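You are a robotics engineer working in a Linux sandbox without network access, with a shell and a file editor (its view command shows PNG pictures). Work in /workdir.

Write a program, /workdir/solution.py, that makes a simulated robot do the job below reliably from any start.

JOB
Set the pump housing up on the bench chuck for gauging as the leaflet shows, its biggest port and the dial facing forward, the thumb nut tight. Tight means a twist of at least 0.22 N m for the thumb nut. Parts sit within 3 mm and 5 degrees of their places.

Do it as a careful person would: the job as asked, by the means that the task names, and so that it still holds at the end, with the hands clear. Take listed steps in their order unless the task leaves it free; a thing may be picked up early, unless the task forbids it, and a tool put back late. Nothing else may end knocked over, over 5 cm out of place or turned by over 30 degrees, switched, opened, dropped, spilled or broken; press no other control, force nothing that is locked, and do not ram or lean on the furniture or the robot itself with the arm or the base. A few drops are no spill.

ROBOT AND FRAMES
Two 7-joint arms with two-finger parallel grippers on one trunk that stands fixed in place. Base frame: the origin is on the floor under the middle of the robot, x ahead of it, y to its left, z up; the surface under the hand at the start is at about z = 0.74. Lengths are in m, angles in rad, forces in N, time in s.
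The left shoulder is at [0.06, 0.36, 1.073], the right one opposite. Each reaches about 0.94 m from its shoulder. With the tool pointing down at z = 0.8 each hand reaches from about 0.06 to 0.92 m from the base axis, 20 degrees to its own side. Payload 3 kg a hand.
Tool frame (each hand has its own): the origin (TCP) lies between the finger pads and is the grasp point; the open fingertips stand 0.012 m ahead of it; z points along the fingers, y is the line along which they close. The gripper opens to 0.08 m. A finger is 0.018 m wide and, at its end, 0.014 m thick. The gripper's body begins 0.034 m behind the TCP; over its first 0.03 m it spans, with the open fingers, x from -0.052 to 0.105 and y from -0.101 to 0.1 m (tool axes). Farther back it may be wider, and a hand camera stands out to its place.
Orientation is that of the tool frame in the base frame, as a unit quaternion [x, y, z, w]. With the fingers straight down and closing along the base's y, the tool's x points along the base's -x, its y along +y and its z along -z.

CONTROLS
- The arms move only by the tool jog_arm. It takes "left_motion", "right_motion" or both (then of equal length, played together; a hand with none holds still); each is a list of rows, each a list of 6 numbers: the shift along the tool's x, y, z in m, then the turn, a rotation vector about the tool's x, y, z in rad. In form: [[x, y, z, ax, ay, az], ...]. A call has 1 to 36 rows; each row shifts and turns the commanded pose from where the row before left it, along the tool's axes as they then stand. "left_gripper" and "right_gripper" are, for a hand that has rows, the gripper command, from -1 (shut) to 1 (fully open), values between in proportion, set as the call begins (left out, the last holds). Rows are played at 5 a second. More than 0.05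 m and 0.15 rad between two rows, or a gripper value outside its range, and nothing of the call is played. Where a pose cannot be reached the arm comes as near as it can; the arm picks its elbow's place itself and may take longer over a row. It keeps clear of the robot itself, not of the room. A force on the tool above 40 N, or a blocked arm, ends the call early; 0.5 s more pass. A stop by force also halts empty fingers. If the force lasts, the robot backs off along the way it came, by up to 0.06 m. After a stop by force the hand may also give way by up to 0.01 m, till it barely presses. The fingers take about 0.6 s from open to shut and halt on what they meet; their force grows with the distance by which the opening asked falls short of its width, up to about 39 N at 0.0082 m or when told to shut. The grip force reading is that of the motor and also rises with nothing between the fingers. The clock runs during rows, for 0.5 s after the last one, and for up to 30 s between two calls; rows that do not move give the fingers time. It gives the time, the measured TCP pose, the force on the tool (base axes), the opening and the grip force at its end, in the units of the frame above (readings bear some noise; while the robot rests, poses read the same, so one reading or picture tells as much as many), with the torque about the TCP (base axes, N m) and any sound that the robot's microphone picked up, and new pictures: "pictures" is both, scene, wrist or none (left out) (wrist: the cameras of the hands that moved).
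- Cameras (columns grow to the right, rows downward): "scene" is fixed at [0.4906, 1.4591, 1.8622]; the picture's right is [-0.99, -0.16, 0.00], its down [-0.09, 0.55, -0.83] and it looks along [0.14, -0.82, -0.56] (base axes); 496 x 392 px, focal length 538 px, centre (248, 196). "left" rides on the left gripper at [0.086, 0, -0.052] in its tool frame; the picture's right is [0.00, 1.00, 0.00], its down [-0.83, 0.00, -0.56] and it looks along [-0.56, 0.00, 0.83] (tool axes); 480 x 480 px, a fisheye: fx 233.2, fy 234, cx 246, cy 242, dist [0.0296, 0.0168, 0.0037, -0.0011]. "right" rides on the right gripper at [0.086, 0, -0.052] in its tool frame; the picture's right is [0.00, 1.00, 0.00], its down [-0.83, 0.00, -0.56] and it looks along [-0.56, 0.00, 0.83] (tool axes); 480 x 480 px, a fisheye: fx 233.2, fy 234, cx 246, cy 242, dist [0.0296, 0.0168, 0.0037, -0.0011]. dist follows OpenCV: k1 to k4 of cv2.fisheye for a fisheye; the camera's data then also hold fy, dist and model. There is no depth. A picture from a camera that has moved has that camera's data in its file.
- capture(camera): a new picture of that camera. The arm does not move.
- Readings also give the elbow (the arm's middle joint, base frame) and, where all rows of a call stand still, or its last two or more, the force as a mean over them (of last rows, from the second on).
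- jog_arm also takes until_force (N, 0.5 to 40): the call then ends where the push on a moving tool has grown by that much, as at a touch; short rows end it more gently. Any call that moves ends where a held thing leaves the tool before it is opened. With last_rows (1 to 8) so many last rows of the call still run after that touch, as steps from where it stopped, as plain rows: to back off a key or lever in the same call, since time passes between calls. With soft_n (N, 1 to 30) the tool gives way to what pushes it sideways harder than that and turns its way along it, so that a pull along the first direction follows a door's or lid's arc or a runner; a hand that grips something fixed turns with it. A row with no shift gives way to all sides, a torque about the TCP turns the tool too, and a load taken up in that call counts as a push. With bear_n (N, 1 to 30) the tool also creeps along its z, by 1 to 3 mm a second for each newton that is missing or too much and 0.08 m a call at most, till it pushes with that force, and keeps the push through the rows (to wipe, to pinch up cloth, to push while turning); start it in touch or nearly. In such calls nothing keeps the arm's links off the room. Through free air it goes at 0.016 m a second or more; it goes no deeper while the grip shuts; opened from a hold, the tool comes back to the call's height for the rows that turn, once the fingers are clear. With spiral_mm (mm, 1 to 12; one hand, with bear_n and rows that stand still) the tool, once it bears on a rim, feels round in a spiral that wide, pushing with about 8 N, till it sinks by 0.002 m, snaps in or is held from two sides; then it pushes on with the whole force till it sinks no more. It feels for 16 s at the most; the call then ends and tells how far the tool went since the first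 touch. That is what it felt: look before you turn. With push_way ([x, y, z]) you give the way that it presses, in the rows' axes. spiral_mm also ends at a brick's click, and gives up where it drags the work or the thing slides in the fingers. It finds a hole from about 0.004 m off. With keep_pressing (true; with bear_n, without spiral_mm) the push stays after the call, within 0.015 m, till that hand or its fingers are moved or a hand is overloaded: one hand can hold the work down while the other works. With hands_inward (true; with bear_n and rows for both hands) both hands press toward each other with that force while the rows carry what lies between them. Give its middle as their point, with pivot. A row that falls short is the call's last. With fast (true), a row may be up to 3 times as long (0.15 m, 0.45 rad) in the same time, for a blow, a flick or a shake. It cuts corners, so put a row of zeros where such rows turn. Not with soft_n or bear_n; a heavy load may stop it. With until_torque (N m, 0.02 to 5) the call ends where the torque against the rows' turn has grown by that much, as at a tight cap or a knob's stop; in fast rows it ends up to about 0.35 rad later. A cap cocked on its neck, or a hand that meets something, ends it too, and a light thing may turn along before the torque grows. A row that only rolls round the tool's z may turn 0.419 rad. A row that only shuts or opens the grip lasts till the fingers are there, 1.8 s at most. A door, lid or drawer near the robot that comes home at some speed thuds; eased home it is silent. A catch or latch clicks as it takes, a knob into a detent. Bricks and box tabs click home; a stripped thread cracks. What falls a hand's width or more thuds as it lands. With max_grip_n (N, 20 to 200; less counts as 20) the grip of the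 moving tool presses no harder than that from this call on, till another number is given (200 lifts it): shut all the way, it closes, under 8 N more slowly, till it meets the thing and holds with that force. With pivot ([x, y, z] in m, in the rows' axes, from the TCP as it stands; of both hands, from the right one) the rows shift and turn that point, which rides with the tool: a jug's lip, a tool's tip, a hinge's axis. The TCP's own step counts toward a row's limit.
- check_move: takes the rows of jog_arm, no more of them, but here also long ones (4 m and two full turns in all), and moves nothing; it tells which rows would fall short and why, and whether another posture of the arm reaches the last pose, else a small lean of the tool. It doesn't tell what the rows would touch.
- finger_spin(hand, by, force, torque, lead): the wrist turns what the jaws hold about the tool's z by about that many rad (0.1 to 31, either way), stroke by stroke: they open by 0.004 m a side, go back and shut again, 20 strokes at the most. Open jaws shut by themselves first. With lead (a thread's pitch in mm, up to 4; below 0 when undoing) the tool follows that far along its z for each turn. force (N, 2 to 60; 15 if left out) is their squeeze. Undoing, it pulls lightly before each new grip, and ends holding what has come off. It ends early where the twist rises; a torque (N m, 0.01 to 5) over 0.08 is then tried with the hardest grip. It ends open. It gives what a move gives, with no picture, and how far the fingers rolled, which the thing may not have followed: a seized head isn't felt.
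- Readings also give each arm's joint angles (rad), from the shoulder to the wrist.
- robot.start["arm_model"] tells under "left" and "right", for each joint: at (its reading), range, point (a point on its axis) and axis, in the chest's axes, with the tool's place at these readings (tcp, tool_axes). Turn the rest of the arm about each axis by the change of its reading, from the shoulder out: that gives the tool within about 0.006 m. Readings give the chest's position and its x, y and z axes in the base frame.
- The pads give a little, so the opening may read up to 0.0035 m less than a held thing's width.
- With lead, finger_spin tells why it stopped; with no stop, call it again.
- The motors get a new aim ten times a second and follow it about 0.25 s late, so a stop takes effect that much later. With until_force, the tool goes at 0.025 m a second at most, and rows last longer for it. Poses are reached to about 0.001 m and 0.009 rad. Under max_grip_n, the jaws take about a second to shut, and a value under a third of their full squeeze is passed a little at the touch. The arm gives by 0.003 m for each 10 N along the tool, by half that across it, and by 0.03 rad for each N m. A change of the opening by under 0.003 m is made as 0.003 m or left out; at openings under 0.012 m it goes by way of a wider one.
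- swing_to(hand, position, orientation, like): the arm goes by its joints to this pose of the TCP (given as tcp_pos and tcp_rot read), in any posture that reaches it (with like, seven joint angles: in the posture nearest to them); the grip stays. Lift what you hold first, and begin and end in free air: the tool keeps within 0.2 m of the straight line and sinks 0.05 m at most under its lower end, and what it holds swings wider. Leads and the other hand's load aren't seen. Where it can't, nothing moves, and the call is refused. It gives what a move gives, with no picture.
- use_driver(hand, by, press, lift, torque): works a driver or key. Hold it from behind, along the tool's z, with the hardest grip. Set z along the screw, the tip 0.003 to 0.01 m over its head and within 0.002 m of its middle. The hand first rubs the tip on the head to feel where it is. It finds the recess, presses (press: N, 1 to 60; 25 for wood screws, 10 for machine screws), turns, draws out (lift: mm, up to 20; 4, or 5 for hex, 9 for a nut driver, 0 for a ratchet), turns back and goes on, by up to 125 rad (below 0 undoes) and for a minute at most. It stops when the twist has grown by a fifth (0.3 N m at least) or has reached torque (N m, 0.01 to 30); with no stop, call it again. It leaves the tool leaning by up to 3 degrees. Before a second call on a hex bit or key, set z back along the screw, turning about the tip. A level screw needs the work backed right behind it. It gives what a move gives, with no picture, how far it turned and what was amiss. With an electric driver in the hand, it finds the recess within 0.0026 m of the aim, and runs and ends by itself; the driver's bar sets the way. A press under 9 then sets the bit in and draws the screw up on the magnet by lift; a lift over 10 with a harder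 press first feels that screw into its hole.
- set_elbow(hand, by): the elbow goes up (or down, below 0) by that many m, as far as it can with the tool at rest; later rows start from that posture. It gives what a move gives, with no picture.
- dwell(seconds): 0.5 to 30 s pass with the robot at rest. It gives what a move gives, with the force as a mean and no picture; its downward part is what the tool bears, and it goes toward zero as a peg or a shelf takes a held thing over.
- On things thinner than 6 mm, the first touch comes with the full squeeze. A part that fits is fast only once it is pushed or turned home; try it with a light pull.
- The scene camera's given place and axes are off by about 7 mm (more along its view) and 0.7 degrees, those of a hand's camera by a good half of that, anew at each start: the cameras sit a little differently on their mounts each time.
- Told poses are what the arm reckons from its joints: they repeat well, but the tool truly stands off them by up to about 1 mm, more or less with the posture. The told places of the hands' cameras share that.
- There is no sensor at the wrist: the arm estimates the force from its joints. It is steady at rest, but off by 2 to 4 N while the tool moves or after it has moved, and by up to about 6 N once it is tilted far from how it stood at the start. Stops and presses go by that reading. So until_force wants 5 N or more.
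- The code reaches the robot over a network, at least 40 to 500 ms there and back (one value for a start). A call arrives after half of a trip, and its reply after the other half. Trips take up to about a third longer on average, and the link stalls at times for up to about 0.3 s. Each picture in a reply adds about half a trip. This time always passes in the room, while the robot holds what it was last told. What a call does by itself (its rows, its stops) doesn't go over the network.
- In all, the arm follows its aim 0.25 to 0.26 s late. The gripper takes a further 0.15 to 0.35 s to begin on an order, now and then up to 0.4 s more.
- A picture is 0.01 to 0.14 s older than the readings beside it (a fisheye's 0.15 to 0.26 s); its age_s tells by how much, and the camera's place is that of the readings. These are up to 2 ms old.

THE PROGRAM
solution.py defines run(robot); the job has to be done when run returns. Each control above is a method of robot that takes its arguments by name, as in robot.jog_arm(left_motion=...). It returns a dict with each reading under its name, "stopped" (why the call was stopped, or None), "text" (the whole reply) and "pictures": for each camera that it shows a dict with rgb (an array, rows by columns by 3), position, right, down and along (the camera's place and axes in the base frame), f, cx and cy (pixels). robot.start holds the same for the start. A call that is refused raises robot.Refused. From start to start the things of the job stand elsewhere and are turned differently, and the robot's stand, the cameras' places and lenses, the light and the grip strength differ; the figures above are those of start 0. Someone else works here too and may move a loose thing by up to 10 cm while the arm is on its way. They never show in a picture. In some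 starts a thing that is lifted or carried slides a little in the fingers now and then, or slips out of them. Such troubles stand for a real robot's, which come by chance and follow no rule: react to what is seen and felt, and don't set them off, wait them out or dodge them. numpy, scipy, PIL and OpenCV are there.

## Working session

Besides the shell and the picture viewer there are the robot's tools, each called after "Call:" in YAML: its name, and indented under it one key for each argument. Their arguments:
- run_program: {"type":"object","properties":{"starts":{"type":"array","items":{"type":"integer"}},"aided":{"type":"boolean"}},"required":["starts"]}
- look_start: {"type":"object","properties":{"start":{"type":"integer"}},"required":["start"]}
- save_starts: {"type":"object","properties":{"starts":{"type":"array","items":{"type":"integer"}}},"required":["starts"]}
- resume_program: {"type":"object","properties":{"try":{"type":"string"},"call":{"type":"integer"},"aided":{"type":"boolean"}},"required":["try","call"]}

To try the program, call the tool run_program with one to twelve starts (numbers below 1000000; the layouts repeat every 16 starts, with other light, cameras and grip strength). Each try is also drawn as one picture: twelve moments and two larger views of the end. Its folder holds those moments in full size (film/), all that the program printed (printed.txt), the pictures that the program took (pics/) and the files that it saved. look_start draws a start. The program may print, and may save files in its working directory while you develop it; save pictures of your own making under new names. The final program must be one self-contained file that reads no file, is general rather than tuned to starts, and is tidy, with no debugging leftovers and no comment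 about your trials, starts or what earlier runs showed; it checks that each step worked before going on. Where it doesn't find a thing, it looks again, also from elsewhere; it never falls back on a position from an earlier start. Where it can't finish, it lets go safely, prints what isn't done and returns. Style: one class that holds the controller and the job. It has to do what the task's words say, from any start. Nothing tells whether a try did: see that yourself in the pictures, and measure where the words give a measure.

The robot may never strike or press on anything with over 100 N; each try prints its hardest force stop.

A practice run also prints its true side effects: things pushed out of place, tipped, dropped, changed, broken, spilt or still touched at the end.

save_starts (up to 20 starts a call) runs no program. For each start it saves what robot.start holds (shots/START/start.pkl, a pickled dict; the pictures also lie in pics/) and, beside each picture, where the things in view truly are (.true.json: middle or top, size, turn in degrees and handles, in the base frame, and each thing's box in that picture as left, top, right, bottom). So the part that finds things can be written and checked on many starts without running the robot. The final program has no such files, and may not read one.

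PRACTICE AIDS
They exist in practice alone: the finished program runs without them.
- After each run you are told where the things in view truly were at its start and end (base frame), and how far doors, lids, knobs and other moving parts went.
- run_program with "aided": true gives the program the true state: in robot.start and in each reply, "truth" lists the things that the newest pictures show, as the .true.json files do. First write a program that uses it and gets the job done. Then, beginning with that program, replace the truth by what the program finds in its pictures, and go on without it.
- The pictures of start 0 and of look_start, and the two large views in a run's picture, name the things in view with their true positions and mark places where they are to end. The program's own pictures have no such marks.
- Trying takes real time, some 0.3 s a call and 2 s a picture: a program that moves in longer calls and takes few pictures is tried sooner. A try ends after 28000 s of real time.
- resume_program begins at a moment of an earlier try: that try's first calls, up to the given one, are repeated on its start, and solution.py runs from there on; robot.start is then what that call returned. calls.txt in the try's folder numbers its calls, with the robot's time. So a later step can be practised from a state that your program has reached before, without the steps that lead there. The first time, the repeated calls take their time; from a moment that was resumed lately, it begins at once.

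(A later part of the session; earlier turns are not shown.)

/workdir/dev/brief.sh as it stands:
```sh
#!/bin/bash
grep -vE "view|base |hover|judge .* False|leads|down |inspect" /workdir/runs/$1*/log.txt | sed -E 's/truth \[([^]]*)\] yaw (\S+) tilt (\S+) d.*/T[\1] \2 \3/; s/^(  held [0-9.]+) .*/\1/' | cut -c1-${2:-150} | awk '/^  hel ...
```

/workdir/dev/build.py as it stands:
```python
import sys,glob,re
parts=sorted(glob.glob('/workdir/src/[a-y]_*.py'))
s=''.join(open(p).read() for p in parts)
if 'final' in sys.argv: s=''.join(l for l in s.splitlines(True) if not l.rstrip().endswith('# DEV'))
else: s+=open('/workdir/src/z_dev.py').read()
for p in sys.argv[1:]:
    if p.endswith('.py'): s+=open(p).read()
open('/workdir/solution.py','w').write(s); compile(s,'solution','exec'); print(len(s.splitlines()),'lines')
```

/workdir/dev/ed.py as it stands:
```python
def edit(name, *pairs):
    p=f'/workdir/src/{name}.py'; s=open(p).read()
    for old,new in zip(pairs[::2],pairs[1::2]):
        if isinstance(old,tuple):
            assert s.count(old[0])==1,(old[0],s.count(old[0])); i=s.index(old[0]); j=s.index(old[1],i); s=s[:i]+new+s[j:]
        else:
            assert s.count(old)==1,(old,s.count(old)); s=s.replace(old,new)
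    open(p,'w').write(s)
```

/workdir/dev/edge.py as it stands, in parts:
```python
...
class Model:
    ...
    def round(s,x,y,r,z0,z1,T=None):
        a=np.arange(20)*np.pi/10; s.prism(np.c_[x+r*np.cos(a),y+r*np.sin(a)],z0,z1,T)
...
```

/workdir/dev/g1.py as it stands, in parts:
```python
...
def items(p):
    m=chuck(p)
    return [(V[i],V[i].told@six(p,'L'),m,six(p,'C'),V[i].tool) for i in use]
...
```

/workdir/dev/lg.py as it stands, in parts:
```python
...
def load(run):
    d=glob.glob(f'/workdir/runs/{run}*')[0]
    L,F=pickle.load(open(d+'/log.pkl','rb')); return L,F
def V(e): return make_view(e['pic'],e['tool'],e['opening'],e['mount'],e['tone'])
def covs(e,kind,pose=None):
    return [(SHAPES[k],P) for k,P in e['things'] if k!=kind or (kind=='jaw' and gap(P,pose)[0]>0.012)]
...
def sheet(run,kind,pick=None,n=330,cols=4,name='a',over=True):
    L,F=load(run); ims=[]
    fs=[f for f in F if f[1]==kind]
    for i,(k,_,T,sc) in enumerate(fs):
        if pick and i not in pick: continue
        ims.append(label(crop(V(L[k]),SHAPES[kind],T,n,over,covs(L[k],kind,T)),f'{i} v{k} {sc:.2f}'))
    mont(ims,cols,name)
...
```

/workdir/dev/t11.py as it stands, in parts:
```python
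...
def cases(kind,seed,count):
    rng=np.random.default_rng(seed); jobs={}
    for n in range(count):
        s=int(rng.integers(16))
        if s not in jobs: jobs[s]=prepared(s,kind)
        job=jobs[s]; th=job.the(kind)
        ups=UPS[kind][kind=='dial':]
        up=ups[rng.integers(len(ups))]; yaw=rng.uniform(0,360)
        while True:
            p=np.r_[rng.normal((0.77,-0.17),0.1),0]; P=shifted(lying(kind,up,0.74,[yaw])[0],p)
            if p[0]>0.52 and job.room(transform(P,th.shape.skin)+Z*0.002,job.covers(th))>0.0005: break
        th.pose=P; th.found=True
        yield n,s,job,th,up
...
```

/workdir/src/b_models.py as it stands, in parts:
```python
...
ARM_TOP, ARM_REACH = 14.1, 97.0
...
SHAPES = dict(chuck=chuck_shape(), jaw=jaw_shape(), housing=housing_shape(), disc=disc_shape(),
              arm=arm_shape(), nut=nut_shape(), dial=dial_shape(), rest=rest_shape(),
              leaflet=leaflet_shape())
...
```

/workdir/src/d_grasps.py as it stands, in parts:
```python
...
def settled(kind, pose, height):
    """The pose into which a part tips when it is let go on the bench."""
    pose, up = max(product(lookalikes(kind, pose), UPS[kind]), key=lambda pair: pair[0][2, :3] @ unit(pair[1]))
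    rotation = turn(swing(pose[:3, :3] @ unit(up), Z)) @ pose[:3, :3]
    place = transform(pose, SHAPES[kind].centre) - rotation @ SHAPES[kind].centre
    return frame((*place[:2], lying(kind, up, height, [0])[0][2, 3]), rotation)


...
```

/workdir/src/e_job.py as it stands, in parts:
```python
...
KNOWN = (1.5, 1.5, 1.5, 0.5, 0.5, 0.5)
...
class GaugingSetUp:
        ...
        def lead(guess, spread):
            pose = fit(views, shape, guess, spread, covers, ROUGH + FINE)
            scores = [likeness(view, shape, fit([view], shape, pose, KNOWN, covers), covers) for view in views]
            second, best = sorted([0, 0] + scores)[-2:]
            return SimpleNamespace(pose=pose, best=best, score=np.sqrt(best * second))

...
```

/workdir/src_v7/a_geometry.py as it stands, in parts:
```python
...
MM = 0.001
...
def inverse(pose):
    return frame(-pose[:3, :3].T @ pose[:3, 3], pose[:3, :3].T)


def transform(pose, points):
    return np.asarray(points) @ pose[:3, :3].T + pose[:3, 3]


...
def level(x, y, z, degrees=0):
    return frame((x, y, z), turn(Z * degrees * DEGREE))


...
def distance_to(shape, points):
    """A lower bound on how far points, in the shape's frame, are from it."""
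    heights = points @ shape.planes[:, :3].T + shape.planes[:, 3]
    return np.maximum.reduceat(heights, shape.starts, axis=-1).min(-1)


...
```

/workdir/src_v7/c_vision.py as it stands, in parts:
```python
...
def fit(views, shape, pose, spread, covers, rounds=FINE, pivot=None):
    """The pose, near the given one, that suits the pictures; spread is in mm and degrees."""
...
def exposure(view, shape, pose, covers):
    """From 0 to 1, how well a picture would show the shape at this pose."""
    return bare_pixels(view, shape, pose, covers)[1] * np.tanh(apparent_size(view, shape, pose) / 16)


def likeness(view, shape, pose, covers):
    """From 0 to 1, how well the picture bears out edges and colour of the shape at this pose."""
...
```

```bash
cd /workdir/dev; export OMP_NUM_THREADS=1; ./brief.sh 041_start221 | head -70; cat > t25.py <<'E'
from lg import *
sheet('041_start221','arm',cols=5,n=260,over=False)
E
python3 t25.py
```

```text
  found arm 0.8 (765.2 -128.3 746.8 yaw -86.3 up[-57.1 -3.8 -0.05]) 
PLAN arm right False 3.19 pick (0.759 -0.152 0.760 cam -86 z[0.05 0.14]) place (0.680 -0.356 0.765 cam -90 z[0.00 0.17]) t 611.8
  ... a0.76 a0.63
 gripped 13.8 38.5 [-0.21 0.68 0.06 | 0.2 0.2 0.3]
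   slid 0.56 -> 0.77 [0.20 1.57 -4.20 | -6.1 -0.8 0.9]
  ... 0.77 0.83 0.64
  released 0.63 0.0 (689.3 -333.3 751.3 yaw -90.5 up[-57.3 0.5 0.00])
  released 0.67 0.63 (689.6 -334.9 752.4 yaw -90.7 up[-57.3 0.7 -0.00])
  released 0.67 0.66 (689.6 -335.0 752.5 yaw -90.7 up[-57.3 0.7 -0.00])
PLAN arm right False 7.89 pick (0.681 -0.437 0.755 cam -91 z[0.01 0.34]) place (0.681 -0.457 0.856 cam -120 z[-0.47 -0.81]) t 657.6
  ... a0.78 a0.84
 gripped 13.8 38.8 [-0.49 -0.80 0.15 | -0.1 -0.4 -0.0]
  ... 0.77
   slid 0.33 -> 0.98 [16.21 -0.18 34.79 | 0.4 20.9 0.1]
  ... 0.98 0.98
  released 0.62 0.0 (685.9 -463.1 754.1 yaw -52.1 up[-49.7 28.6 0.01])
  released 0.62 0.2 (687.7 -461.6 754.0 yaw -32.9 up[-49.9 28.1 0.01])
  released 0.62 0.36 (690.1 -456.7 754.4 yaw -30.8 up[-49.3 29.2 0.01])
  LOST arm fallen True
  found arm 0.81 (636.1 -519.8 753.4 yaw 59.9 up[49.6 -28.7 -0.00]) 
PLAN arm right False 5.93 pick (0.639 -0.529 0.756 cam 60 z[0.25 0.43]) place (0.641 -0.462 0.857 cam -60 z[-0.43 0.75]) t 716.8
  ... a0.71 a0.64
 gripped 13.8 39.0 [-0.26 0.25 0.53 | 0.0 -0.1 -0.1]
   slid 0.69 -> 0.88 [-3.23 0.15 0.42 | -1.7 -2.7 -1.0]
  ... 0.88 0.88 0.89
  released 0.83 0.0 (645.9 -454.9 849.8 yaw -145.7 up[-50.3 -27.4 0.00])
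   SWUNG right [0.023, -0.408, -0.108, 2.417, -0.047, 1.127, -0.052]
  released 0.81 0.77 (647.2 -457.3 850.8 yaw -169.1 up[-50.6 -27.0 0.00])
  released 0.84 0.83 (647.1 -457.2 851.4 yaw -139.1 up[-50.6 -26.9 0.00])
PLAN arm right True 4.34 pick (0.632 -0.465 0.833 cam -152 z[0.76 0.41]) place (0.760 -0.058 0.981 cam 90 z[-0.00 0.50]) t 779.4
  ... a0.85 a0.81
 gripped 25.7 39.1 [0.84 0.23 0.02 | 0.3 -0.0 0.3]
  ... 0.77 0.76 0.72
  press {} [0.18 -0.18 -0.29 | -0.1 -0.1 -0.3] [-4.9, -2.8, 8.6]
  released 0.81 0.0 (760.3 -77.2 963.8 yaw 89.8 up[-3.5 1.7 1.00])
  judge arm True [0.55 -0.37 -0.83 | -1.8 -3.6 -0.1] 
PLAN nut right True 0.39 pick (0.665 -0.198 0.760 cam -180 z[0.00 -0.00]) place (0.760 -0.077 1.000 cam 180 z[-0.00 0.00]) t 817.1
  ... a0.76 a0.62
 gripped 33.0 39.0 [-0.01 -0.40 -0.33 | -0.3 0.2 0.1]
  ... 0.54
   SOUND heard thud
   stopped: stopped in row 17 (right hand): the held thing left the tool; the commanded pose is now the measured
  LOST nut fallen True
SETBACK the thumb nut slipped out of the fingers t 845.1
  found nut 0.77 (795.5 -306.8 767.5 yaw -180.0 up[0.0 -0.0 -1.00]) 
PLAN nut right False 4.15 pick (0.793 -0.307 0.759 cam -180 z[0.42 -0.00]) place (0.720 -0.384 0.764 cam 90 z[-0.00 0.68]) t 857.9
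  ... a0.73 a0.69
 gripped 32.5 39.1 [0.04 -0.28 -0.01 | -0.1 0.0 0.2]
  ... 0.56 0.57 0.55
  released 0.32 0.0 (722.3 -386.8 755.5 yaw -84.9 up[-5.1 57.1 0.00])
  released 0.73 0.67 (723.8 -402.3 756.5 yaw 95.2 up[-5.2 57.1 -0.00])
  released 0.38 0.33 (719.0 -393.4 764.2 yaw 86.2 up[6.6 52.9 -0.37])
  LOST nut fallen True
  found nut 0.67 (724.2 -402.4 755.9 yaw -84.2 up[-5.8 57.0 0.00]) 
PLAN nut right False 2.09 pick (0.722 -0.380 0.763 cam 96 z[0.03 -0.26]) place (0.720 -0.417 0.766 cam -90 z[0.00 -0.80]) t 919.0
  ... a0.73 a0.57
 gripped 32.2 38.5 [-0.15 -1.01 -0.21 | 0.3 0.1 0.1]
  ... 0.48 0.48 0.47
  released 0.5 0.0 (719.6 -411.7 739.3 yaw 90.0 up[-0.0 0.0 1.00])
  released 0.75 0.6 (719.8 -411.4 739.0 yaw 89.8 up[-0.0 0.0 1.00])
  released 0.83 0.79 (719.7 -411.3 739.3 yaw 90.2 up[0.0 0.0 1.00])
PLAN nut right True 0.39 pick (0.720 -0.411 0.760 cam -90 z[-0.00 -0.00]) place (0.760 -0.077 1.000 cam 180 z[-0.00 0.00]) t 969.1
  ... a0.66 a0.66
 gripped 32.8 39.1 [-0.25 -0.06 -0.59 | 0.2 0.1 -0.2]
  LOST nut fallen True
SETBACK the thumb nut slipped out of the fingers t 987.9
  found nut 0.66 (718.4 -400.7 739.6 yaw 90.3 up[0.0 0.0 1.00]) 
PLAN nut right True 0.39 pick (0.718 -0.401 0.761 cam -90 z[-0.00 -0.00]) place (0.760 -0.077 1.000 cam 180 z[-0.00 0.00]) t 1002.3
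  ... a0.64 a0.7
 gripped 33.5 39.4 [-0.44 -0.22 -0.41 | -0.3 -0.3 -0.1]
```

View /workdir/pics/a.png

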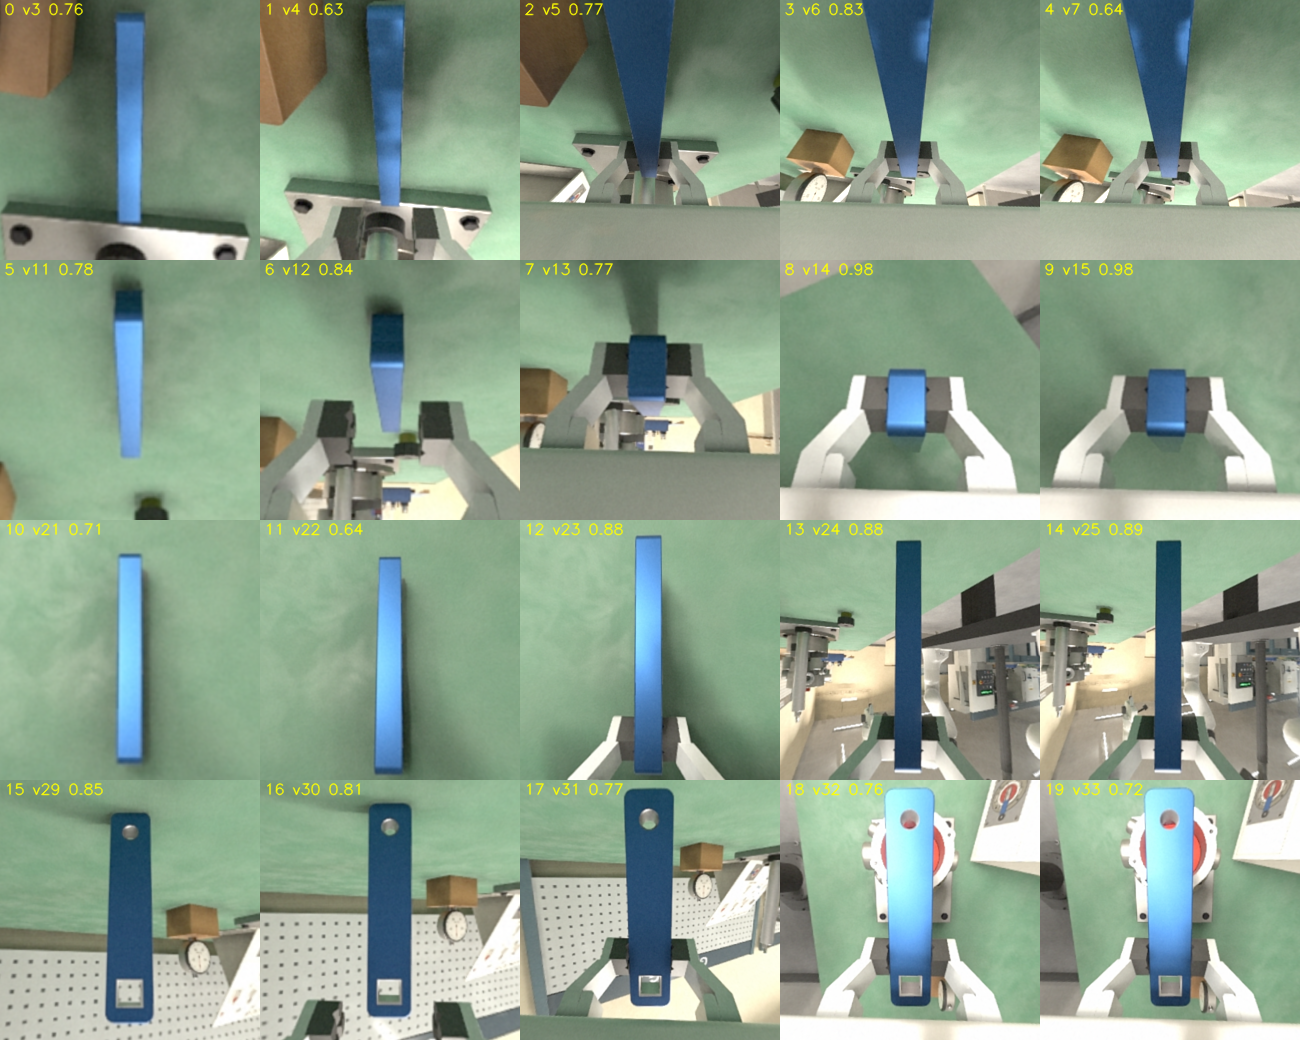

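```bash
cd /workdir/dev; export OMP_NUM_THREADS=1; ./brief.sh 040_start214 | grep -n -B14 -A14 "cannot get" | cut -c1-170
cat > t26.py <<'E'
from lg import *
import collections
R=collections.defaultdict(list)
for d in sorted(glob.glob('/workdir/runs/04[01]_*')):
    run=d.split('/')[-1]; L,F=load(run)
    for k,kind,T,sc in F:
        e=L[k]
        if e['opening']<60 and np.linalg.norm(transform(T,SHAPES[kind].centre)-e['tool'][:3,3])<SHAPES[kind].radius+0.003 and distance_to(SHAPES[kind],transform(inverse(T),e['tool'][:3,3]+e['tool'][:3,2]*0.008)[None])[0]<0.002:
            v=V(e); R[kind].append((round(exposure(v,SHAPES[kind],T,[]),2),run[-3:],k))
for k,r in R.items(): print(k,len(r),sorted(r)[:8],np.median([x[0] for x in r]))
E
python3 t26.py
```

```text
16-  ... a0.8 a0.82
17- gripped 20.8 24.8 [0.62 0.53 0.15 | -0.4 -0.3 -0.0]
18-  ... 0.7 0.73 0.75
19-  press {} [0.05 -0.14 -0.67 | 0.1 -0.0 -0.2] [-1.0, 2.9, 7.9]
20-  released 0.7 0.0 (778.0 52.0 812.6 yaw -121.2 up[1.2 -1.4 1.00])
21-  judge jaw True [-0.62 0.11 -0.51 | 1.3 1.3 -1.0] 
22-PLAN jaw left True 0.87 pick (0.606 0.187 0.756 cam 96 z[-0.03 0.34]) place (0.726 0.020 0.830 cam -0 z[0.34 0.00]) t 130.4
23-  ... a0.79 a0.76
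24- gripped 20.8 25.1 [-0.01 -1.19 -0.24 | -0.2 0.2 -0.1]
25-  ... 0.72 0.77 0.73
26-  press {} [0.42 -0.02 0.03 | -0.1 0.1 0.1] [-1.2, 4.5, 8.8]
27-  released 0.68 0.0 (723.7 19.7 812.4 yaw 0.1 up[1.0 1.0 1.00])
28-  judge jaw True [0.67 -0.24 -0.64 | -1.0 1.0 0.2] 
29-  LOST jaw fallen False
30:SETBACK the fingers cannot get at the top jaw t 159.7
31-  found jaw 0.76 (780.5 146.4 739.6 yaw 91.5 up[-0.0 0.1 1.00]) 
32-PLAN jaw left False 2.89 pick (0.778 0.164 0.757 cam 91 z[0.17 0.00]) place (0.622 0.258 0.757 cam 180 z[0.00 0.17]) t 169.2
33-  ... a0.85 a0.8
34- gripped 20.8 25.1 [0.68 0.14 1.23 | 0.3 -0.2 0.5]
35-   slid 0.37 -> 0.56 [-0.68 1.86 -0.88 | -6.5 -0.1 -0.2]
36-  ... 0.56
37-   slid 0.67 -> 0.86 [0.13 0.78 -0.16 | -3.8 -0.1 -0.1]
38-  ... 0.86 0.86
39-  released 0.84 0.0 (640.3 260.3 740.4 yaw 179.8 up[-0.1 0.0 1.00])
40-  released 0.85 0.81 (639.4 260.3 741.1 yaw 179.7 up[-0.0 0.0 1.00])
41-  released 0.85 0.81 (639.1 260.3 741.3 yaw 179.6 up[0.0 0.0 1.00])
42-PLAN jaw left True 1.83 pick (0.633 0.260 0.759 cam 180 z[0.17 -0.00]) place (0.775 -0.007 0.830 cam 120 z[0.09 -0.15]) t 204.8
43-  ... a0.8 a0.83
44- gripped 20.8 24.9 [-0.30 0.38 -0.82 | 0.2 0.1 0.1]
jaw 131 [(np.float64(0.87), '219', 36), (np.float64(0.87), '219', 37), (np.float64(0.87), '219', 38), (np.float64(0.88), '212', 29), (np.float64(0.88), '212', 30), (np.float64(0.88), '219', 17), (np.float64(0.88), '219', 18), (np.float64(0.88), '219', 22)] 0.9
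housing 38 [(np.float64(0.83), '213', 34), (np.float64(0.83), '213', 35), (np.float64(0.83), '213', 36), (np.float64(0.83), '218', 34), (np.float64(0.83), '221', 39), (np.float64(0.83), '221', 40), (np.float64(0.83), '221', 41), (np.float64(0.85), '218', 35)] 0.885
disc 48 [(np.float64(0.83), '217', 45), (np.float64(0.83), '217', 46), (np.float64(0.83), '220', 48), (np.float64(0.83), '220', 49), (np.float64(0.83), '222', 53), (np.float64(0.84), '212', 41), (np.float64(0.84), '213', 43), (np.float64(0.84), '217', 40)] 0.85
arm 50 [(np.float64(0.83), '221', 5), (np.float64(0.83), '221', 6), (np.float64(0.84), '221', 7), (np.float64(0.85), '221', 15), (np.float64(0.86), '221', 14), (np.float64(0.88), '221', 13), (np.float64(0.89), '212', 50), (np.float64(0.89), '212', 51)] 0.92
nut 44 [(np.float64(0.91), '219', 62), (np.float64(0.91), '219', 63), (np.float64(0.91), '219', 64), (np.float64(0.91), '221', 52), (np.float64(0.91), '221', 54), (np.float64(0.92), '221', 53), (np.float64(0.94), '216', 59), (np.float64(0.94), '216', 60)] 0.97
dial 40 [(np.float64(0.96), '220', 75), (np.float64(0.96), '220', 76), (np.float64(0.96), '220', 77), (np.float64(0.98), '213', 59), (np.float64(0.98), '213', 60), (np.float64(0.98), '213', 61), (np.float64(0.98), '214', 68), (np.float64(0.98), '214', 69)] 0.98
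```

```bash
cd /workdir/dev; export OMP_NUM_THREADS=1
python3 - <<'E'
from ed import edit
edit('e_job','''        flat = settled(thing.kind, found.pose, self.bench)
''','''        if thing.kind == 'arm' and thing.fallen:
            end_for_end = lead(found.pose @ level(ARM_REACH * MM, 0, 0, 180), spread)
            if end_for_end.best + end_for_end.score > found.best + found.score + 0.05:
                found = end_for_end
        flat = settled(thing.kind, found.pose, self.bench)
''')
E
python3 build.py; cat > t27.py <<'E'
from lg import *
L,F=load('041_start221'); sh=SHAPES['arm']
for k,kind,T,sc in F:
    if kind!='arm': continue
    v=V(L[k]); c=covs(L[k],'arm')
    print(k,round(sc,2),[round(likeness(v,sh,fit([v],sh,P,KNOWN,c),c),2) for P in (T,T@level(0.097,0,0,180))])
E
python3 t27.py; cat slips.py | head -30; python3 slips.py 2>&1 | tail -40
```

```text
1845 lines
3 0.76 [np.float64(0.76), np.float64(0.75)]
4 0.63 [np.float64(0.63), np.float64(0.68)]
5 0.77 [np.float64(0.76), np.float64(0.71)]
6 0.83 [np.float64(0.83), np.float64(0.71)]
7 0.64 [np.float64(0.66), np.float64(0.69)]
11 0.78 [np.float64(0.78), np.float64(0.69)]
12 0.84 [np.float64(0.84), np.float64(0.8)]
13 0.77 [np.float64(0.79), np.float64(0.79)]
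14 0.98 [np.float64(0.99), np.float64(0.99)]
15 0.98 [np.float64(0.99), np.float64(0.99)]
21 0.71 [np.float64(0.71), np.float64(0.75)]
22 0.64 [np.float64(0.64), np.float64(0.61)]
23 0.88 [np.float64(0.89), np.float64(0.78)]
24 0.88 [np.float64(0.87), np.float64(0.74)]
25 0.89 [np.float64(0.89), np.float64(0.76)]
29 0.85 [np.float64(0.85), np.float64(0.53)]
30 0.81 [np.float64(0.81), np.float64(0.51)]
31 0.77 [np.float64(0.77), np.float64(0.44)]
32 0.76 [np.float64(0.77), np.float64(0.37)]
33 0.72 [np.float64(0.74), np.float64(0.35)]
import re,glob,sys
KEY={'thumb nut':'nut','top jaw':'jaw','pump housing':'housing','setting disc':'disc','gauge arm':'arm','dial gauge':'dial'}
out=[]
for d in sorted(glob.glob('/workdir/runs/0*')):
    try: L=open(d+'/log.txt').read().splitlines(); R=open(d+'/replies.txt').read().split('\n\n')
    except Exception: continue
    if int(d.split('/')[-1][:3])<15: continue
    for i,l in enumerate(L):
        m=re.match(r'SETBACK the (.*) slipped out of the fingers t ([\d.]+)',l)
        if not m: continue
        kind=KEY[m.group(1)]; t=float(m.group(2)); k=[j for j,b in enumerate(R) if f'\nt: {t}\n' in b]
        if not k: continue
        J=[b for b in R[:k[0]] if '_tcp_pos' in b]; b=J[-1]
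        hand=re.search(r"'(left|right)_motion",b); hand=hand.group(1) if hand else 'right'
        pos=eval(re.search(hand+r'_tcp_pos: (\[.*?\])',b).group(1))
        f=next((x for x in L[i:] if 'found '+kind in x),''); tr=re.search(r'truth (\[.*?\]) yaw \S+ tilt (\S+)',f)
        out.append((kind,d.split('/')[-1],'at %.2f %.2f %.2f'%tuple(pos),'->',*(tr.groups() if tr else ())))
for o in sorted(out):
    if len(sys.argv)<2 or o[0] in sys.argv: print(*o)
jaw 019_start47 at 0.70 0.27 0.85 -> [0.695, 0.233, 0.75] 90
jaw 019_start53 at 0.62 0.22 0.78 -> [0.622, 0.224, 0.754] 0
jaw 019_start57 at 0.57 0.14 0.87 -> [0.57, 0.143, 0.754] 0
jaw 021_start8 at 0.56 0.17 0.80 -> [0.775, -0.006, 0.827] 0
jaw 021_start8 at 0.62 0.12 0.87 -> [0.583, 0.081, 0.754] 0
jaw 025_start65 at 0.77 0.22 0.79 -> [0.739, 0.233, 0.75] 90
jaw 025_start68 at 0.58 0.17 0.78 -> [0.584, 0.173, 0.754] 0
jaw 025_start68 at 0.58 0.17 0.87 -> [0.587, 0.165, 0.754] 0
jaw 027_start72 at 0.61 0.16 0.89 -> [0.585, 0.172, 0.754] 0
jaw 027_start72 at 0.67 0.23 0.78 -> [0.667, 0.231, 0.754] 0
jaw 027_start72 at 0.71 0.16 0.87 -> [0.708, 0.174, 0.754] 0
jaw 027_start74 at 0.58 0.10 0.85 -> [0.591, 0.049, 0.75] 90
jaw 027_start74 at 0.64 0.26 0.80 -> [0.617, 0.254, 0.754] 0
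jaw 027_start76 at 0.68 0.14 0.89 -> [0.669, 0.162, 0.754] 0
jaw 028_start85 at 0.71 0.22 0.92 -> [0.719, 0.211, 0.754] 0
jaw 028_start87 at 0.64 0.19 0.78 -> [0.641, 0.152, 0.754] 0
jaw 028_start91 at 0.64 0.26 0.78 -> [0.646, 0.263, 0.754] 0
jaw 028_start93 at 0.67 0.10 0.87 -> [0.597, 0.076, 0.75] 90
jaw 040_start221 at 0.74 0.14 0.89 ->
nut 015_start8 at 0.69 -0.30 0.79 -> [0.685, -0.3, 0.754] 0
nut 016_start44 at 0.60 -0.21 0.86 -> [0.584, -0.209, 0.754] 0
nut 016_start45 at 0.66 -0.20 0.97 -> [0.518, -0.326, 0.754] 180
nut 019_start47 at 0.63 -0.28 0.92 -> [0.796, -0.225, 0.754] 180
nut 019_start54 at 0.64 -0.30 0.79 -> [0.629, -0.329, 0.754] 0
nut 019_start54 at 0.76 -0.10 1.05 -> [0.691, -0.318, 0.754] 180
nut 025_start58 at 0.65 -0.25 0.86 -> [0.637, -0.307, 0.754] 180
nut 027_start74 at 0.65 -0.25 0.88 -> [0.667, -0.312, 0.754] 180
nut 027_start75 at 0.62 -0.22 0.88 -> [0.585, -0.298, 0.754] 180
nut 027_start80 at 0.66 -0.37 0.86 -> [0.614, -0.415, 0.754] 180
nut 028_start88 at 0.69 -0.29 1.05 -> [0.186, -0.327, 0.016] 63
nut 028_start91 at 0.70 -0.14 1.05 -> [0.73, 0.435, 0.017] 90
nut 029_start105 at 0.69 -0.17 1.06 -> [0.732, -0.135, 0.754] 180
nut 029_start105 at 0.73 -0.14 0.78 -> [0.764, -0.129, 0.754] 180
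nut 029_start105 at 0.75 -0.15 0.82 -> [0.832, -0.212, 0.754] 180
nut 029_start95 at 0.68 -0.20 0.79 -> [0.677, -0.26, 0.756] 63
nut 029_start95 at 0.71 -0.16 1.12 -> [0.27, -0.684, 0.016] 63
nut 029_start97 at 0.68 -0.19 0.78 -> [0.653, -0.235, 0.754] 0
nut 041_start221 at 0.72 -0.41 0.79 ->
nut 041_start221 at 0.73 -0.12 1.05 ->
nut 041_start221 at 0.73 -0.33 0.83 ->
```

```bash
cd /workdir/dev; export OMP_NUM_THREADS=1
sed -i 's/rng.normal((0.77,-0.17),0.1)/rng.normal(dict(jaw=(0.67,0.17),housing=(0.72,0.22),disc=(0.68,-0.08)).get(kind,(0.77,-0.17)),0.1 if kind in ("nut","dial") else 0.07)/' t11.py
head -12 t3.py; cp ../solution.py /tmp/sol_dev.py
nohup sh -c 'for k in jaw disc arm housing; do echo == $k; nice python3 t11.py $k 2 40; done' > /tmp/mc.txt 2>&1 &
```

```text
# offline: fixtures from start pictures + planner feasibility on truth
import sys,time,pickle,json,glob
exec(''.join(open(p).read() for p in sorted(glob.glob('/workdir/src/[a-y]_*.py'))))
np.set_printoptions(suppress=True,precision=3,linewidth=200)
OUT=[]; OUTLINE=np.array([[-1,0,0.51],[1,0,-1.2],[0,1,-0.7],[0,-1,-0.68]])
def log(*a): OUT.append(' '.join(str(round(x,2) if isinstance(x,float) else x) for x in a))
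def _yaw(T): return np.degrees(np.arctan2(T[1,0],T[0,0]))
def show(T,tool=False):
    if T is None: return 'None'
    if tool: return '(%.2f %.2f cam %.0f z[%.2f %.2f])'%(*T[:2,3],_yaw(T),T[0,2],T[1,2])
    return '(%.0f %.0f %.0f yaw %.0f)'%(*T[:3,3]*1e3,_yaw(T))
def job_for(s):
```

Call:
run_program:
  starts: [224,225,226,227,228,229,230,231,232,233,234,235]

```text
start 224: the program ran to its end; ended at 658 s after 242 calls; force stops 0; side effects: none; picture: runs/042_start224/film.png
truly, at the start (base frame, m): top jaw middle [0.648, 0.136, 0.754], turned -103.0 degrees; top jaw middle [0.645, 0.24, 0.754], turned -100.0 degrees; top jaw middle [0.829, 0.204, 0.754], turned -87.0 degrees; pump housing middle [0.637, 0.36, 0.784], turned -83.0 degrees; setting disc middle [0.607, -0.072, 0.775], turned -71.0 degrees; gauge arm middle [0.696, -0.225, 0.747], turned -65.0 degrees; dial gauge middle [0.802, -0.271, 0.802], turned -81.0 degrees; thumb nut middle [0.665, -0.365, 0.754], turned -125.0 degrees; gauge rest middle [0.802, -0.271, 0.765], turned -81.0 degrees
truly, at the end (base frame, m): top jaw middle [0.775, 0.046, 0.827], turned 60.0 degrees; top jaw middle [0.73, 0.02, 0.827], turned -180.0 degrees; top jaw middle [0.775, -0.006, 0.827], turned -60.0 degrees; pump housing middle [0.758, 0.019, 0.874], turned -102.0 degrees; setting disc middle [0.761, 0.02, 0.899], turned 34.0 degrees; gauge arm middle [0.76, -0.029, 0.972], turned -90.0 degrees; dial gauge middle [0.759, 0.02, 0.991], turned -90.0 degrees; thumb nut middle [0.76, -0.077, 0.993], turned -152.0 degrees
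Setback: the top jaw slipped out of the fingers.
Setback: something has been moved.
Setback: the pump housing slipped out of the fingers.
The set-up is complete.
real s 1124 cpu 110 views 76

start 225: the program ran to its end; ended at 650 s after 236 calls; force stops 0; side effects: none; picture: runs/042_start225/film.png
truly, at the start (base frame, m): top jaw middle [0.629, 0.095, 0.754], turned -120.0 degrees; top jaw middle [0.795, 0.229, 0.754], turned -95.0 degrees; top jaw middle [0.69, 0.173, 0.754], turned -51.0 degrees; pump housing middle [0.632, 0.364, 0.784], turned -64.0 degrees; setting disc middle [0.574, -0.127, 0.775], turned -91.0 degrees; gauge arm middle [0.793, -0.205, 0.747], turned -121.0 degrees; dial gauge middle [0.816, -0.323, 0.802], turned -85.0 degrees; thumb nut middle [0.583, -0.324, 0.754], turned -91.0 degrees
truly, at the end (base frame, m): top jaw middle [0.73, 0.02, 0.827], turned -180.0 degrees; top jaw middle [0.775, 0.046, 0.827], turned 59.0 degrees; top jaw middle [0.775, -0.006, 0.827], turned -60.0 degrees; pump housing middle [0.758, 0.02, 0.874], turned -102.0 degrees; setting disc middle [0.761, 0.02, 0.899], turned 134.0 degrees; gauge arm middle [0.76, -0.029, 0.972], turned -90.0 degrees; dial gauge middle [0.76, 0.02, 0.991], turned -90.0 degrees; thumb nut middle [0.76, -0.077, 0.993], turned -117.0 degrees
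Setback: something has been moved.
The set-up is complete.
real s 1136 cpu 70 views 77

start 226: the program ran to its end; ended at 781 s after 265 calls; force stops 0; side effects: none; picture: runs/042_start226/film.png
truly, at the start (base frame, m): top jaw middle [0.595, 0.218, 0.754], turned -66.0 degrees; top jaw middle [0.58, 0.139, 0.754], turned -83.0 degrees; top jaw middle [0.666, 0.196, 0.754], turned -86.0 degrees; pump housing middle [0.651, 0.384, 0.784], turned -69.0 degrees; setting disc middle [0.579, -0.062, 0.775], turned -96.0 degrees; gauge arm middle [0.671, -0.177, 0.747], turned -98.0 degrees; dial gauge middle [0.801, -0.303, 0.802], turned -109.0 degrees; thumb nut middle [0.703, -0.356, 0.754], turned -103.0 degrees; gauge rest middle [0.801, -0.303, 0.765], turned -109.0 degrees
truly, at the end (base frame, m): top jaw middle [0.775, -0.006, 0.827], turned -60.0 degrees; top jaw middle [0.73, 0.02, 0.827], turned -180.0 degrees; top jaw middle [0.775, 0.046, 0.827], turned 60.0 degrees; pump housing middle [0.758, 0.02, 0.874], turned -103.0 degrees; setting disc middle [0.761, 0.02, 0.899], turned -51.0 degrees; gauge arm middle [0.76, -0.029, 0.972], turned -90.0 degrees; dial gauge middle [0.76, 0.02, 0.991], turned -90.0 degrees; thumb nut middle [0.76, -0.077, 0.993], turned 83.0 degrees
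Setback: the pump housing slipped out of the fingers.
Setback: the thumb nut slipped out of the fingers.
The set-up is complete.
real s 1237 cpu 118 views 87

start 227: the program ran to its end; ended at 582 s after 207 calls; force stops 0; side effects: none; picture: runs/042_start227/film.png
truly, at the start (base frame, m): top jaw middle [0.575, 0.189, 0.754], turned -90.0 degrees; top jaw middle [0.639, 0.195, 0.754], turned -104.0 degrees; top jaw middle [0.714, 0.186, 0.754], turned -88.0 degrees; pump housing middle [0.79, 0.371, 0.784], turned -54.0 degrees; setting disc middle [0.602, -0.121, 0.775], turned -104.0 degrees; gauge arm middle [0.681, -0.259, 0.747], turned -89.0 degrees; dial gauge middle [0.813, -0.297, 0.802], turned -64.0 degrees; thumb nut middle [0.572, -0.248, 0.754], turned -68.0 degrees
truly, at the end (base frame, m): top jaw middle [0.73, 0.02, 0.827], turned -179.0 degrees; top jaw middle [0.775, 0.046, 0.827], turned 60.0 degrees; top jaw middle [0.775, -0.006, 0.827], turned -60.0 degrees; pump housing middle [0.758, 0.021, 0.874], turned -102.0 degrees; setting disc middle [0.761, 0.021, 0.899], turned -88.0 degrees; gauge arm middle [0.76, -0.029, 0.972], turned -90.0 degrees; dial gauge middle [0.76, 0.02, 0.991], turned -90.0 degrees; thumb nut middle [0.76, -0.077, 0.993], turned -93.0 degrees
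Setback: something has been moved.
The set-up is complete.
real s 1012 cpu 65 views 68

start 228: the program ran to its end; ended at 568 s after 197 calls; force stops 0; side effects: none; picture: runs/042_start228/film.png
truly, at the start (base frame, m): top jaw middle [0.583, 0.169, 0.754], turned -114.0 degrees; top jaw middle [0.684, 0.181, 0.754], turned -81.0 degrees; top jaw middle [0.761, 0.201, 0.754], turned -49.0 degrees; pump housing middle [0.707, 0.355, 0.784], turned -99.0 degrees; setting disc middle [0.611, -0.107, 0.775], turned -126.0 degrees; gauge arm middle [0.702, -0.245, 0.747], turned -109.0 degrees; dial gauge middle [0.828, -0.217, 0.802], turned -83.0 degrees; thumb nut middle [0.681, -0.358, 0.754], turned -123.0 degrees
truly, at the end (base frame, m): top jaw middle [0.775, -0.006, 0.827], turned -60.0 degrees; top jaw middle [0.775, 0.046, 0.827], turned 60.0 degrees; top jaw middle [0.73, 0.02, 0.827], turned -179.0 degrees; pump housing middle [0.757, 0.02, 0.874], turned -102.0 degrees; setting disc middle [0.76, 0.02, 0.899], turned -105.0 degrees; gauge arm middle [0.76, -0.029, 0.972], turned -90.0 degrees; dial gauge middle [0.76, 0.02, 0.991], turned -90.0 degrees; thumb nut middle [0.76, -0.077, 0.993], turned -145.0 degrees
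The set-up is complete.
real s 986 cpu 62 views 64

start 229: the program ran to its end; ended at 765 s after 250 calls; force stops 0; side effects: none; picture: runs/042_start229/film.png
truly, at the start (base frame, m): top jaw middle [0.624, 0.223, 0.754], turned -98.0 degrees; top jaw middle [0.694, 0.147, 0.754], turned -87.0 degrees; top jaw middle [0.71, 0.222, 0.754], turned -51.0 degrees; pump housing middle [0.832, 0.374, 0.784], turned -55.0 degrees; setting disc middle [0.597, -0.113, 0.775], turned -72.0 degrees; gauge arm middle [0.779, -0.231, 0.747], turned -101.0 degrees; dial gauge middle [0.856, -0.3, 0.802], turned -83.0 degrees; thumb nut middle [0.618, -0.196, 0.754], turned -89.0 degrees; gauge rest middle [0.856, -0.3, 0.765], turned -83.0 degrees
truly, at the end (base frame, m): top jaw middle [0.775, 0.046, 0.827], turned 60.0 degrees; top jaw middle [0.775, -0.006, 0.827], turned -60.0 degrees; top jaw middle [0.73, 0.02, 0.827], turned 180.0 degrees; pump housing middle [0.758, 0.02, 0.874], turned -103.0 degrees; setting disc middle [0.761, 0.02, 0.899], turned 153.0 degrees; gauge arm middle [0.76, -0.029, 0.972], turned -90.0 degrees; dial gauge middle [0.759, 0.02, 0.991], turned -90.0 degrees; thumb nut middle [0.76, -0.077, 0.993], turned -112.0 degrees
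Setback: the top jaw slipped out of the fingers.
Setback: the pump housing slipped out of the fingers.
Setback: the thumb nut slipped out of the fingers.
The set-up is complete.
real s 1248 cpu 118 views 81

start 230: the program ran to its end; ended at 696 s after 242 calls; force stops 0; side effects: none; picture: runs/042_start230/film.png
truly, at the start (base frame, m): top jaw middle [0.607, 0.191, 0.754], turned -85.0 degrees; top jaw middle [0.657, 0.231, 0.754], turned -108.0 degrees; top jaw middle [0.779, 0.153, 0.754], turned -88.0 degrees; pump housing middle [0.809, 0.391, 0.784], turned -81.0 degrees; setting disc middle [0.637, -0.133, 0.775], turned -109.0 degrees; gauge arm middle [0.729, -0.242, 0.747], turned -75.0 degrees; dial gauge middle [0.824, -0.288, 0.802], turned -74.0 degrees; thumb nut middle [0.742, -0.356, 0.754], turned -96.0 degrees
truly, at the end (base frame, m): top jaw middle [0.73, 0.02, 0.827], turned -180.0 degrees; top jaw middle [0.775, 0.046, 0.827], turned 60.0 degrees; top jaw middle [0.775, -0.006, 0.827], turned -60.0 degrees; pump housing middle [0.758, 0.02, 0.874], turned -102.0 degrees; setting disc middle [0.761, 0.02, 0.899], turned 101.0 degrees; gauge arm middle [0.76, -0.029, 0.972], turned -90.0 degrees; dial gauge middle [0.76, 0.02, 0.991], turned -90.0 degrees; thumb nut middle [0.76, -0.077, 0.993], turned -123.0 degrees
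Setback: the fingers cannot get at the top jaw.
Setback: something has been moved.
The set-up is complete.
real s 1120 cpu 80 views 78

start 231: the program ran to its end; ended at 708 s after 237 calls; force stops 0; side effects: none; picture: runs/042_start231/film.png
truly, at the start (base frame, m): top jaw middle [0.631, 0.084, 0.754], turned -111.0 degrees; top jaw middle [0.71, 0.156, 0.754], turned -79.0 degrees; top jaw middle [0.663, 0.238, 0.754], turned -65.0 degrees; pump housing middle [0.742, 0.357, 0.784], turned -89.0 degrees; setting disc middle [0.602, -0.125, 0.775], turned -83.0 degrees; gauge arm middle [0.713, -0.256, 0.747], turned -71.0 degrees; dial gauge middle [0.839, -0.254, 0.802], turned -124.0 degrees; thumb nut middle [0.568, -0.311, 0.754], turned -73.0 degrees
truly, at the end (base frame, m): top jaw middle [0.775, -0.006, 0.827], turned -60.0 degrees; top jaw middle [0.775, 0.046, 0.827], turned 61.0 degrees; top jaw middle [0.73, 0.02, 0.827], turned 180.0 degrees; pump housing middle [0.758, 0.019, 0.874], turned -103.0 degrees; setting disc middle [0.761, 0.019, 0.899], turned 142.0 degrees; gauge arm middle [0.76, -0.029, 0.972], turned -90.0 degrees; dial gauge middle [0.76, 0.02, 0.991], turned -90.0 degrees; thumb nut middle [0.76, -0.077, 0.993], turned -102.0 degrees
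Setback: the pump housing slipped out of the fingers.
The set-up is complete.
real s 1169 cpu 91 views 76

start 232: the program ran to its end; ended at 779 s after 279 calls; force stops 0; side effects: none; picture: runs/042_start232/film.png
truly, at the start (base frame, m): top jaw middle [0.559, 0.214, 0.754], turned -67.0 degrees; top jaw middle [0.551, 0.127, 0.754], turned -98.0 degrees; top jaw middle [0.667, 0.231, 0.754], turned -69.0 degrees; pump housing middle [0.766, 0.37, 0.784], turned -106.0 degrees; setting disc middle [0.617, -0.054, 0.775], turned -98.0 degrees; gauge arm middle [0.662, -0.198, 0.747], turned -119.0 degrees; dial gauge middle [0.81, -0.248, 0.802], turned -55.0 degrees; thumb nut middle [0.686, -0.3, 0.754], turned -104.0 degrees
truly, at the end (base frame, m): top jaw middle [0.775, 0.046, 0.827], turned 60.0 degrees; top jaw middle [0.73, 0.02, 0.827], turned 179.0 degrees; top jaw middle [0.775, -0.006, 0.827], turned -60.0 degrees; pump housing middle [0.758, 0.019, 0.874], turned -102.0 degrees; setting disc middle [0.761, 0.02, 0.899], turned -99.0 degrees; gauge arm middle [0.76, -0.029, 0.972], turned -90.0 degrees; dial gauge middle [0.76, 0.02, 0.991], turned -90.0 degrees; thumb nut middle [0.76, -0.077, 0.993], turned -128.0 degrees
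Setback: the top jaw slipped out of the fingers.
Setback: the fingers cannot get at the top jaw.
Setback: the fingers did not close on the top jaw.
The set-up is complete.
real s 1307 cpu 129 views 92

start 233: the program ran to its end; ended at 636 s after 200 calls; force stops 0; side effects: none; picture: runs/042_start233/film.png
truly, at the start (base frame, m): top jaw middle [0.569, 0.142, 0.754], turned -117.0 degrees; top jaw middle [0.632, 0.142, 0.754], turned -116.0 degrees; top jaw middle [0.804, 0.2, 0.754], turned -115.0 degrees; pump housing middle [0.836, 0.338, 0.784], turned -87.0 degrees; setting disc middle [0.615, -0.105, 0.775], turned -114.0 degrees; gauge arm middle [0.772, -0.272, 0.747], turned -96.0 degrees; dial gauge middle [0.854, -0.26, 0.802], turned -69.0 degrees; thumb nut middle [0.608, -0.337, 0.754], turned -88.0 degrees
truly, at the end (base frame, m): top jaw middle [0.775, -0.006, 0.827], turned -60.0 degrees; top jaw middle [0.775, 0.046, 0.827], turned 60.0 degrees; top jaw middle [0.73, 0.02, 0.827], turned -180.0 degrees; pump housing middle [0.758, 0.02, 0.874], turned -102.0 degrees; setting disc middle [0.761, 0.02, 0.899], turned -39.0 degrees; gauge arm middle [0.76, -0.029, 0.972], turned -90.0 degrees; dial gauge middle [0.76, 0.02, 0.991], turned -90.0 degrees; thumb nut middle [0.76, -0.077, 0.993], turned -114.0 degrees
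The set-up is complete.
real s 1094 cpu 66 views 67

start 234: the program ran to its end; ended at 792 s after 250 calls; force stops 0; side effects: none; picture: runs/042_start234/film.png
truly, at the start (base frame, m): top jaw middle [0.574, 0.099, 0.754], turned -63.0 degrees; top jaw middle [0.663, 0.255, 0.754], turned -99.0 degrees; top jaw middle [0.695, 0.183, 0.754], turned -65.0 degrees; pump housing middle [0.841, 0.376, 0.784], turned -70.0 degrees; setting disc middle [0.623, -0.096, 0.775], turned -76.0 degrees; gauge arm middle [0.725, -0.266, 0.747], turned -88.0 degrees; dial gauge middle [0.823, -0.165, 0.802], turned -76.0 degrees; thumb nut middle [0.651, -0.252, 0.754], turned -98.0 degrees; gauge rest middle [0.824, -0.165, 0.765], turned -76.0 degrees
truly, at the end (base frame, m): top jaw middle [0.73, 0.02, 0.827], turned -179.0 degrees; top jaw middle [0.775, 0.046, 0.827], turned 60.0 degrees; top jaw middle [0.775, -0.006, 0.827], turned -59.0 degrees; pump housing middle [0.757, 0.02, 0.874], turned -103.0 degrees; setting disc middle [0.76, 0.021, 0.899], turned 45.0 degrees; gauge arm middle [0.76, -0.029, 0.972], turned -90.0 degrees; dial gauge middle [0.76, 0.02, 0.991], turned -90.0 degrees; thumb nut middle [0.76, -0.077, 0.993], turned -122.0 degrees
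Setback: the gauge arm slipped out of the fingers.
The set-up is complete.
real s 1194 cpu 85 views 79

start 235: the program ran to its end; ended at 896 s after 344 calls; force stops 0; side effects: none; picture: runs/042_start235/film.png
truly, at the start (base frame, m): top jaw middle [0.601, 0.202, 0.754], turned -111.0 degrees; top jaw middle [0.695, 0.138, 0.754], turned -115.0 degrees; top jaw middle [0.766, 0.19, 0.754], turned -100.0 degrees; pump housing middle [0.765, 0.403, 0.784], turned -101.0 degrees; setting disc middle [0.634, -0.117, 0.775], turned -68.0 degrees; gauge arm middle [0.743, -0.25, 0.747], turned -59.0 degrees; dial gauge middle [0.838, -0.167, 0.802], turned -82.0 degrees; thumb nut middle [0.623, -0.224, 0.754], turned -93.0 degrees; gauge rest middle [0.838, -0.167, 0.765], turned -82.0 degrees
truly, at the end (base frame, m): top jaw middle [0.775, 0.046, 0.827], turned 60.0 degrees; top jaw middle [0.775, -0.006, 0.827], turned -60.0 degrees; top jaw middle [0.73, 0.02, 0.827], turned -180.0 degrees; pump housing middle [0.758, 0.02, 0.874], turned -103.0 degrees; setting disc middle [0.761, 0.021, 0.899], turned 172.0 degrees; gauge arm middle [0.76, -0.029, 0.972], turned -90.0 degrees; dial gauge middle [0.759, 0.02, 0.991], turned -90.0 degrees; thumb nut middle [0.76, -0.077, 0.993], turned -117.0 degrees
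Setback: something has been moved.
Setback: the top jaw slipped out of the fingers.
Setback: the top jaw slipped out of the fingers.
Setback: the fingers cannot get at the top jaw.
Setback: the top jaw slipped out of the fingers.
The set-up is complete.
real s 1461 cpu 149 views 111
```

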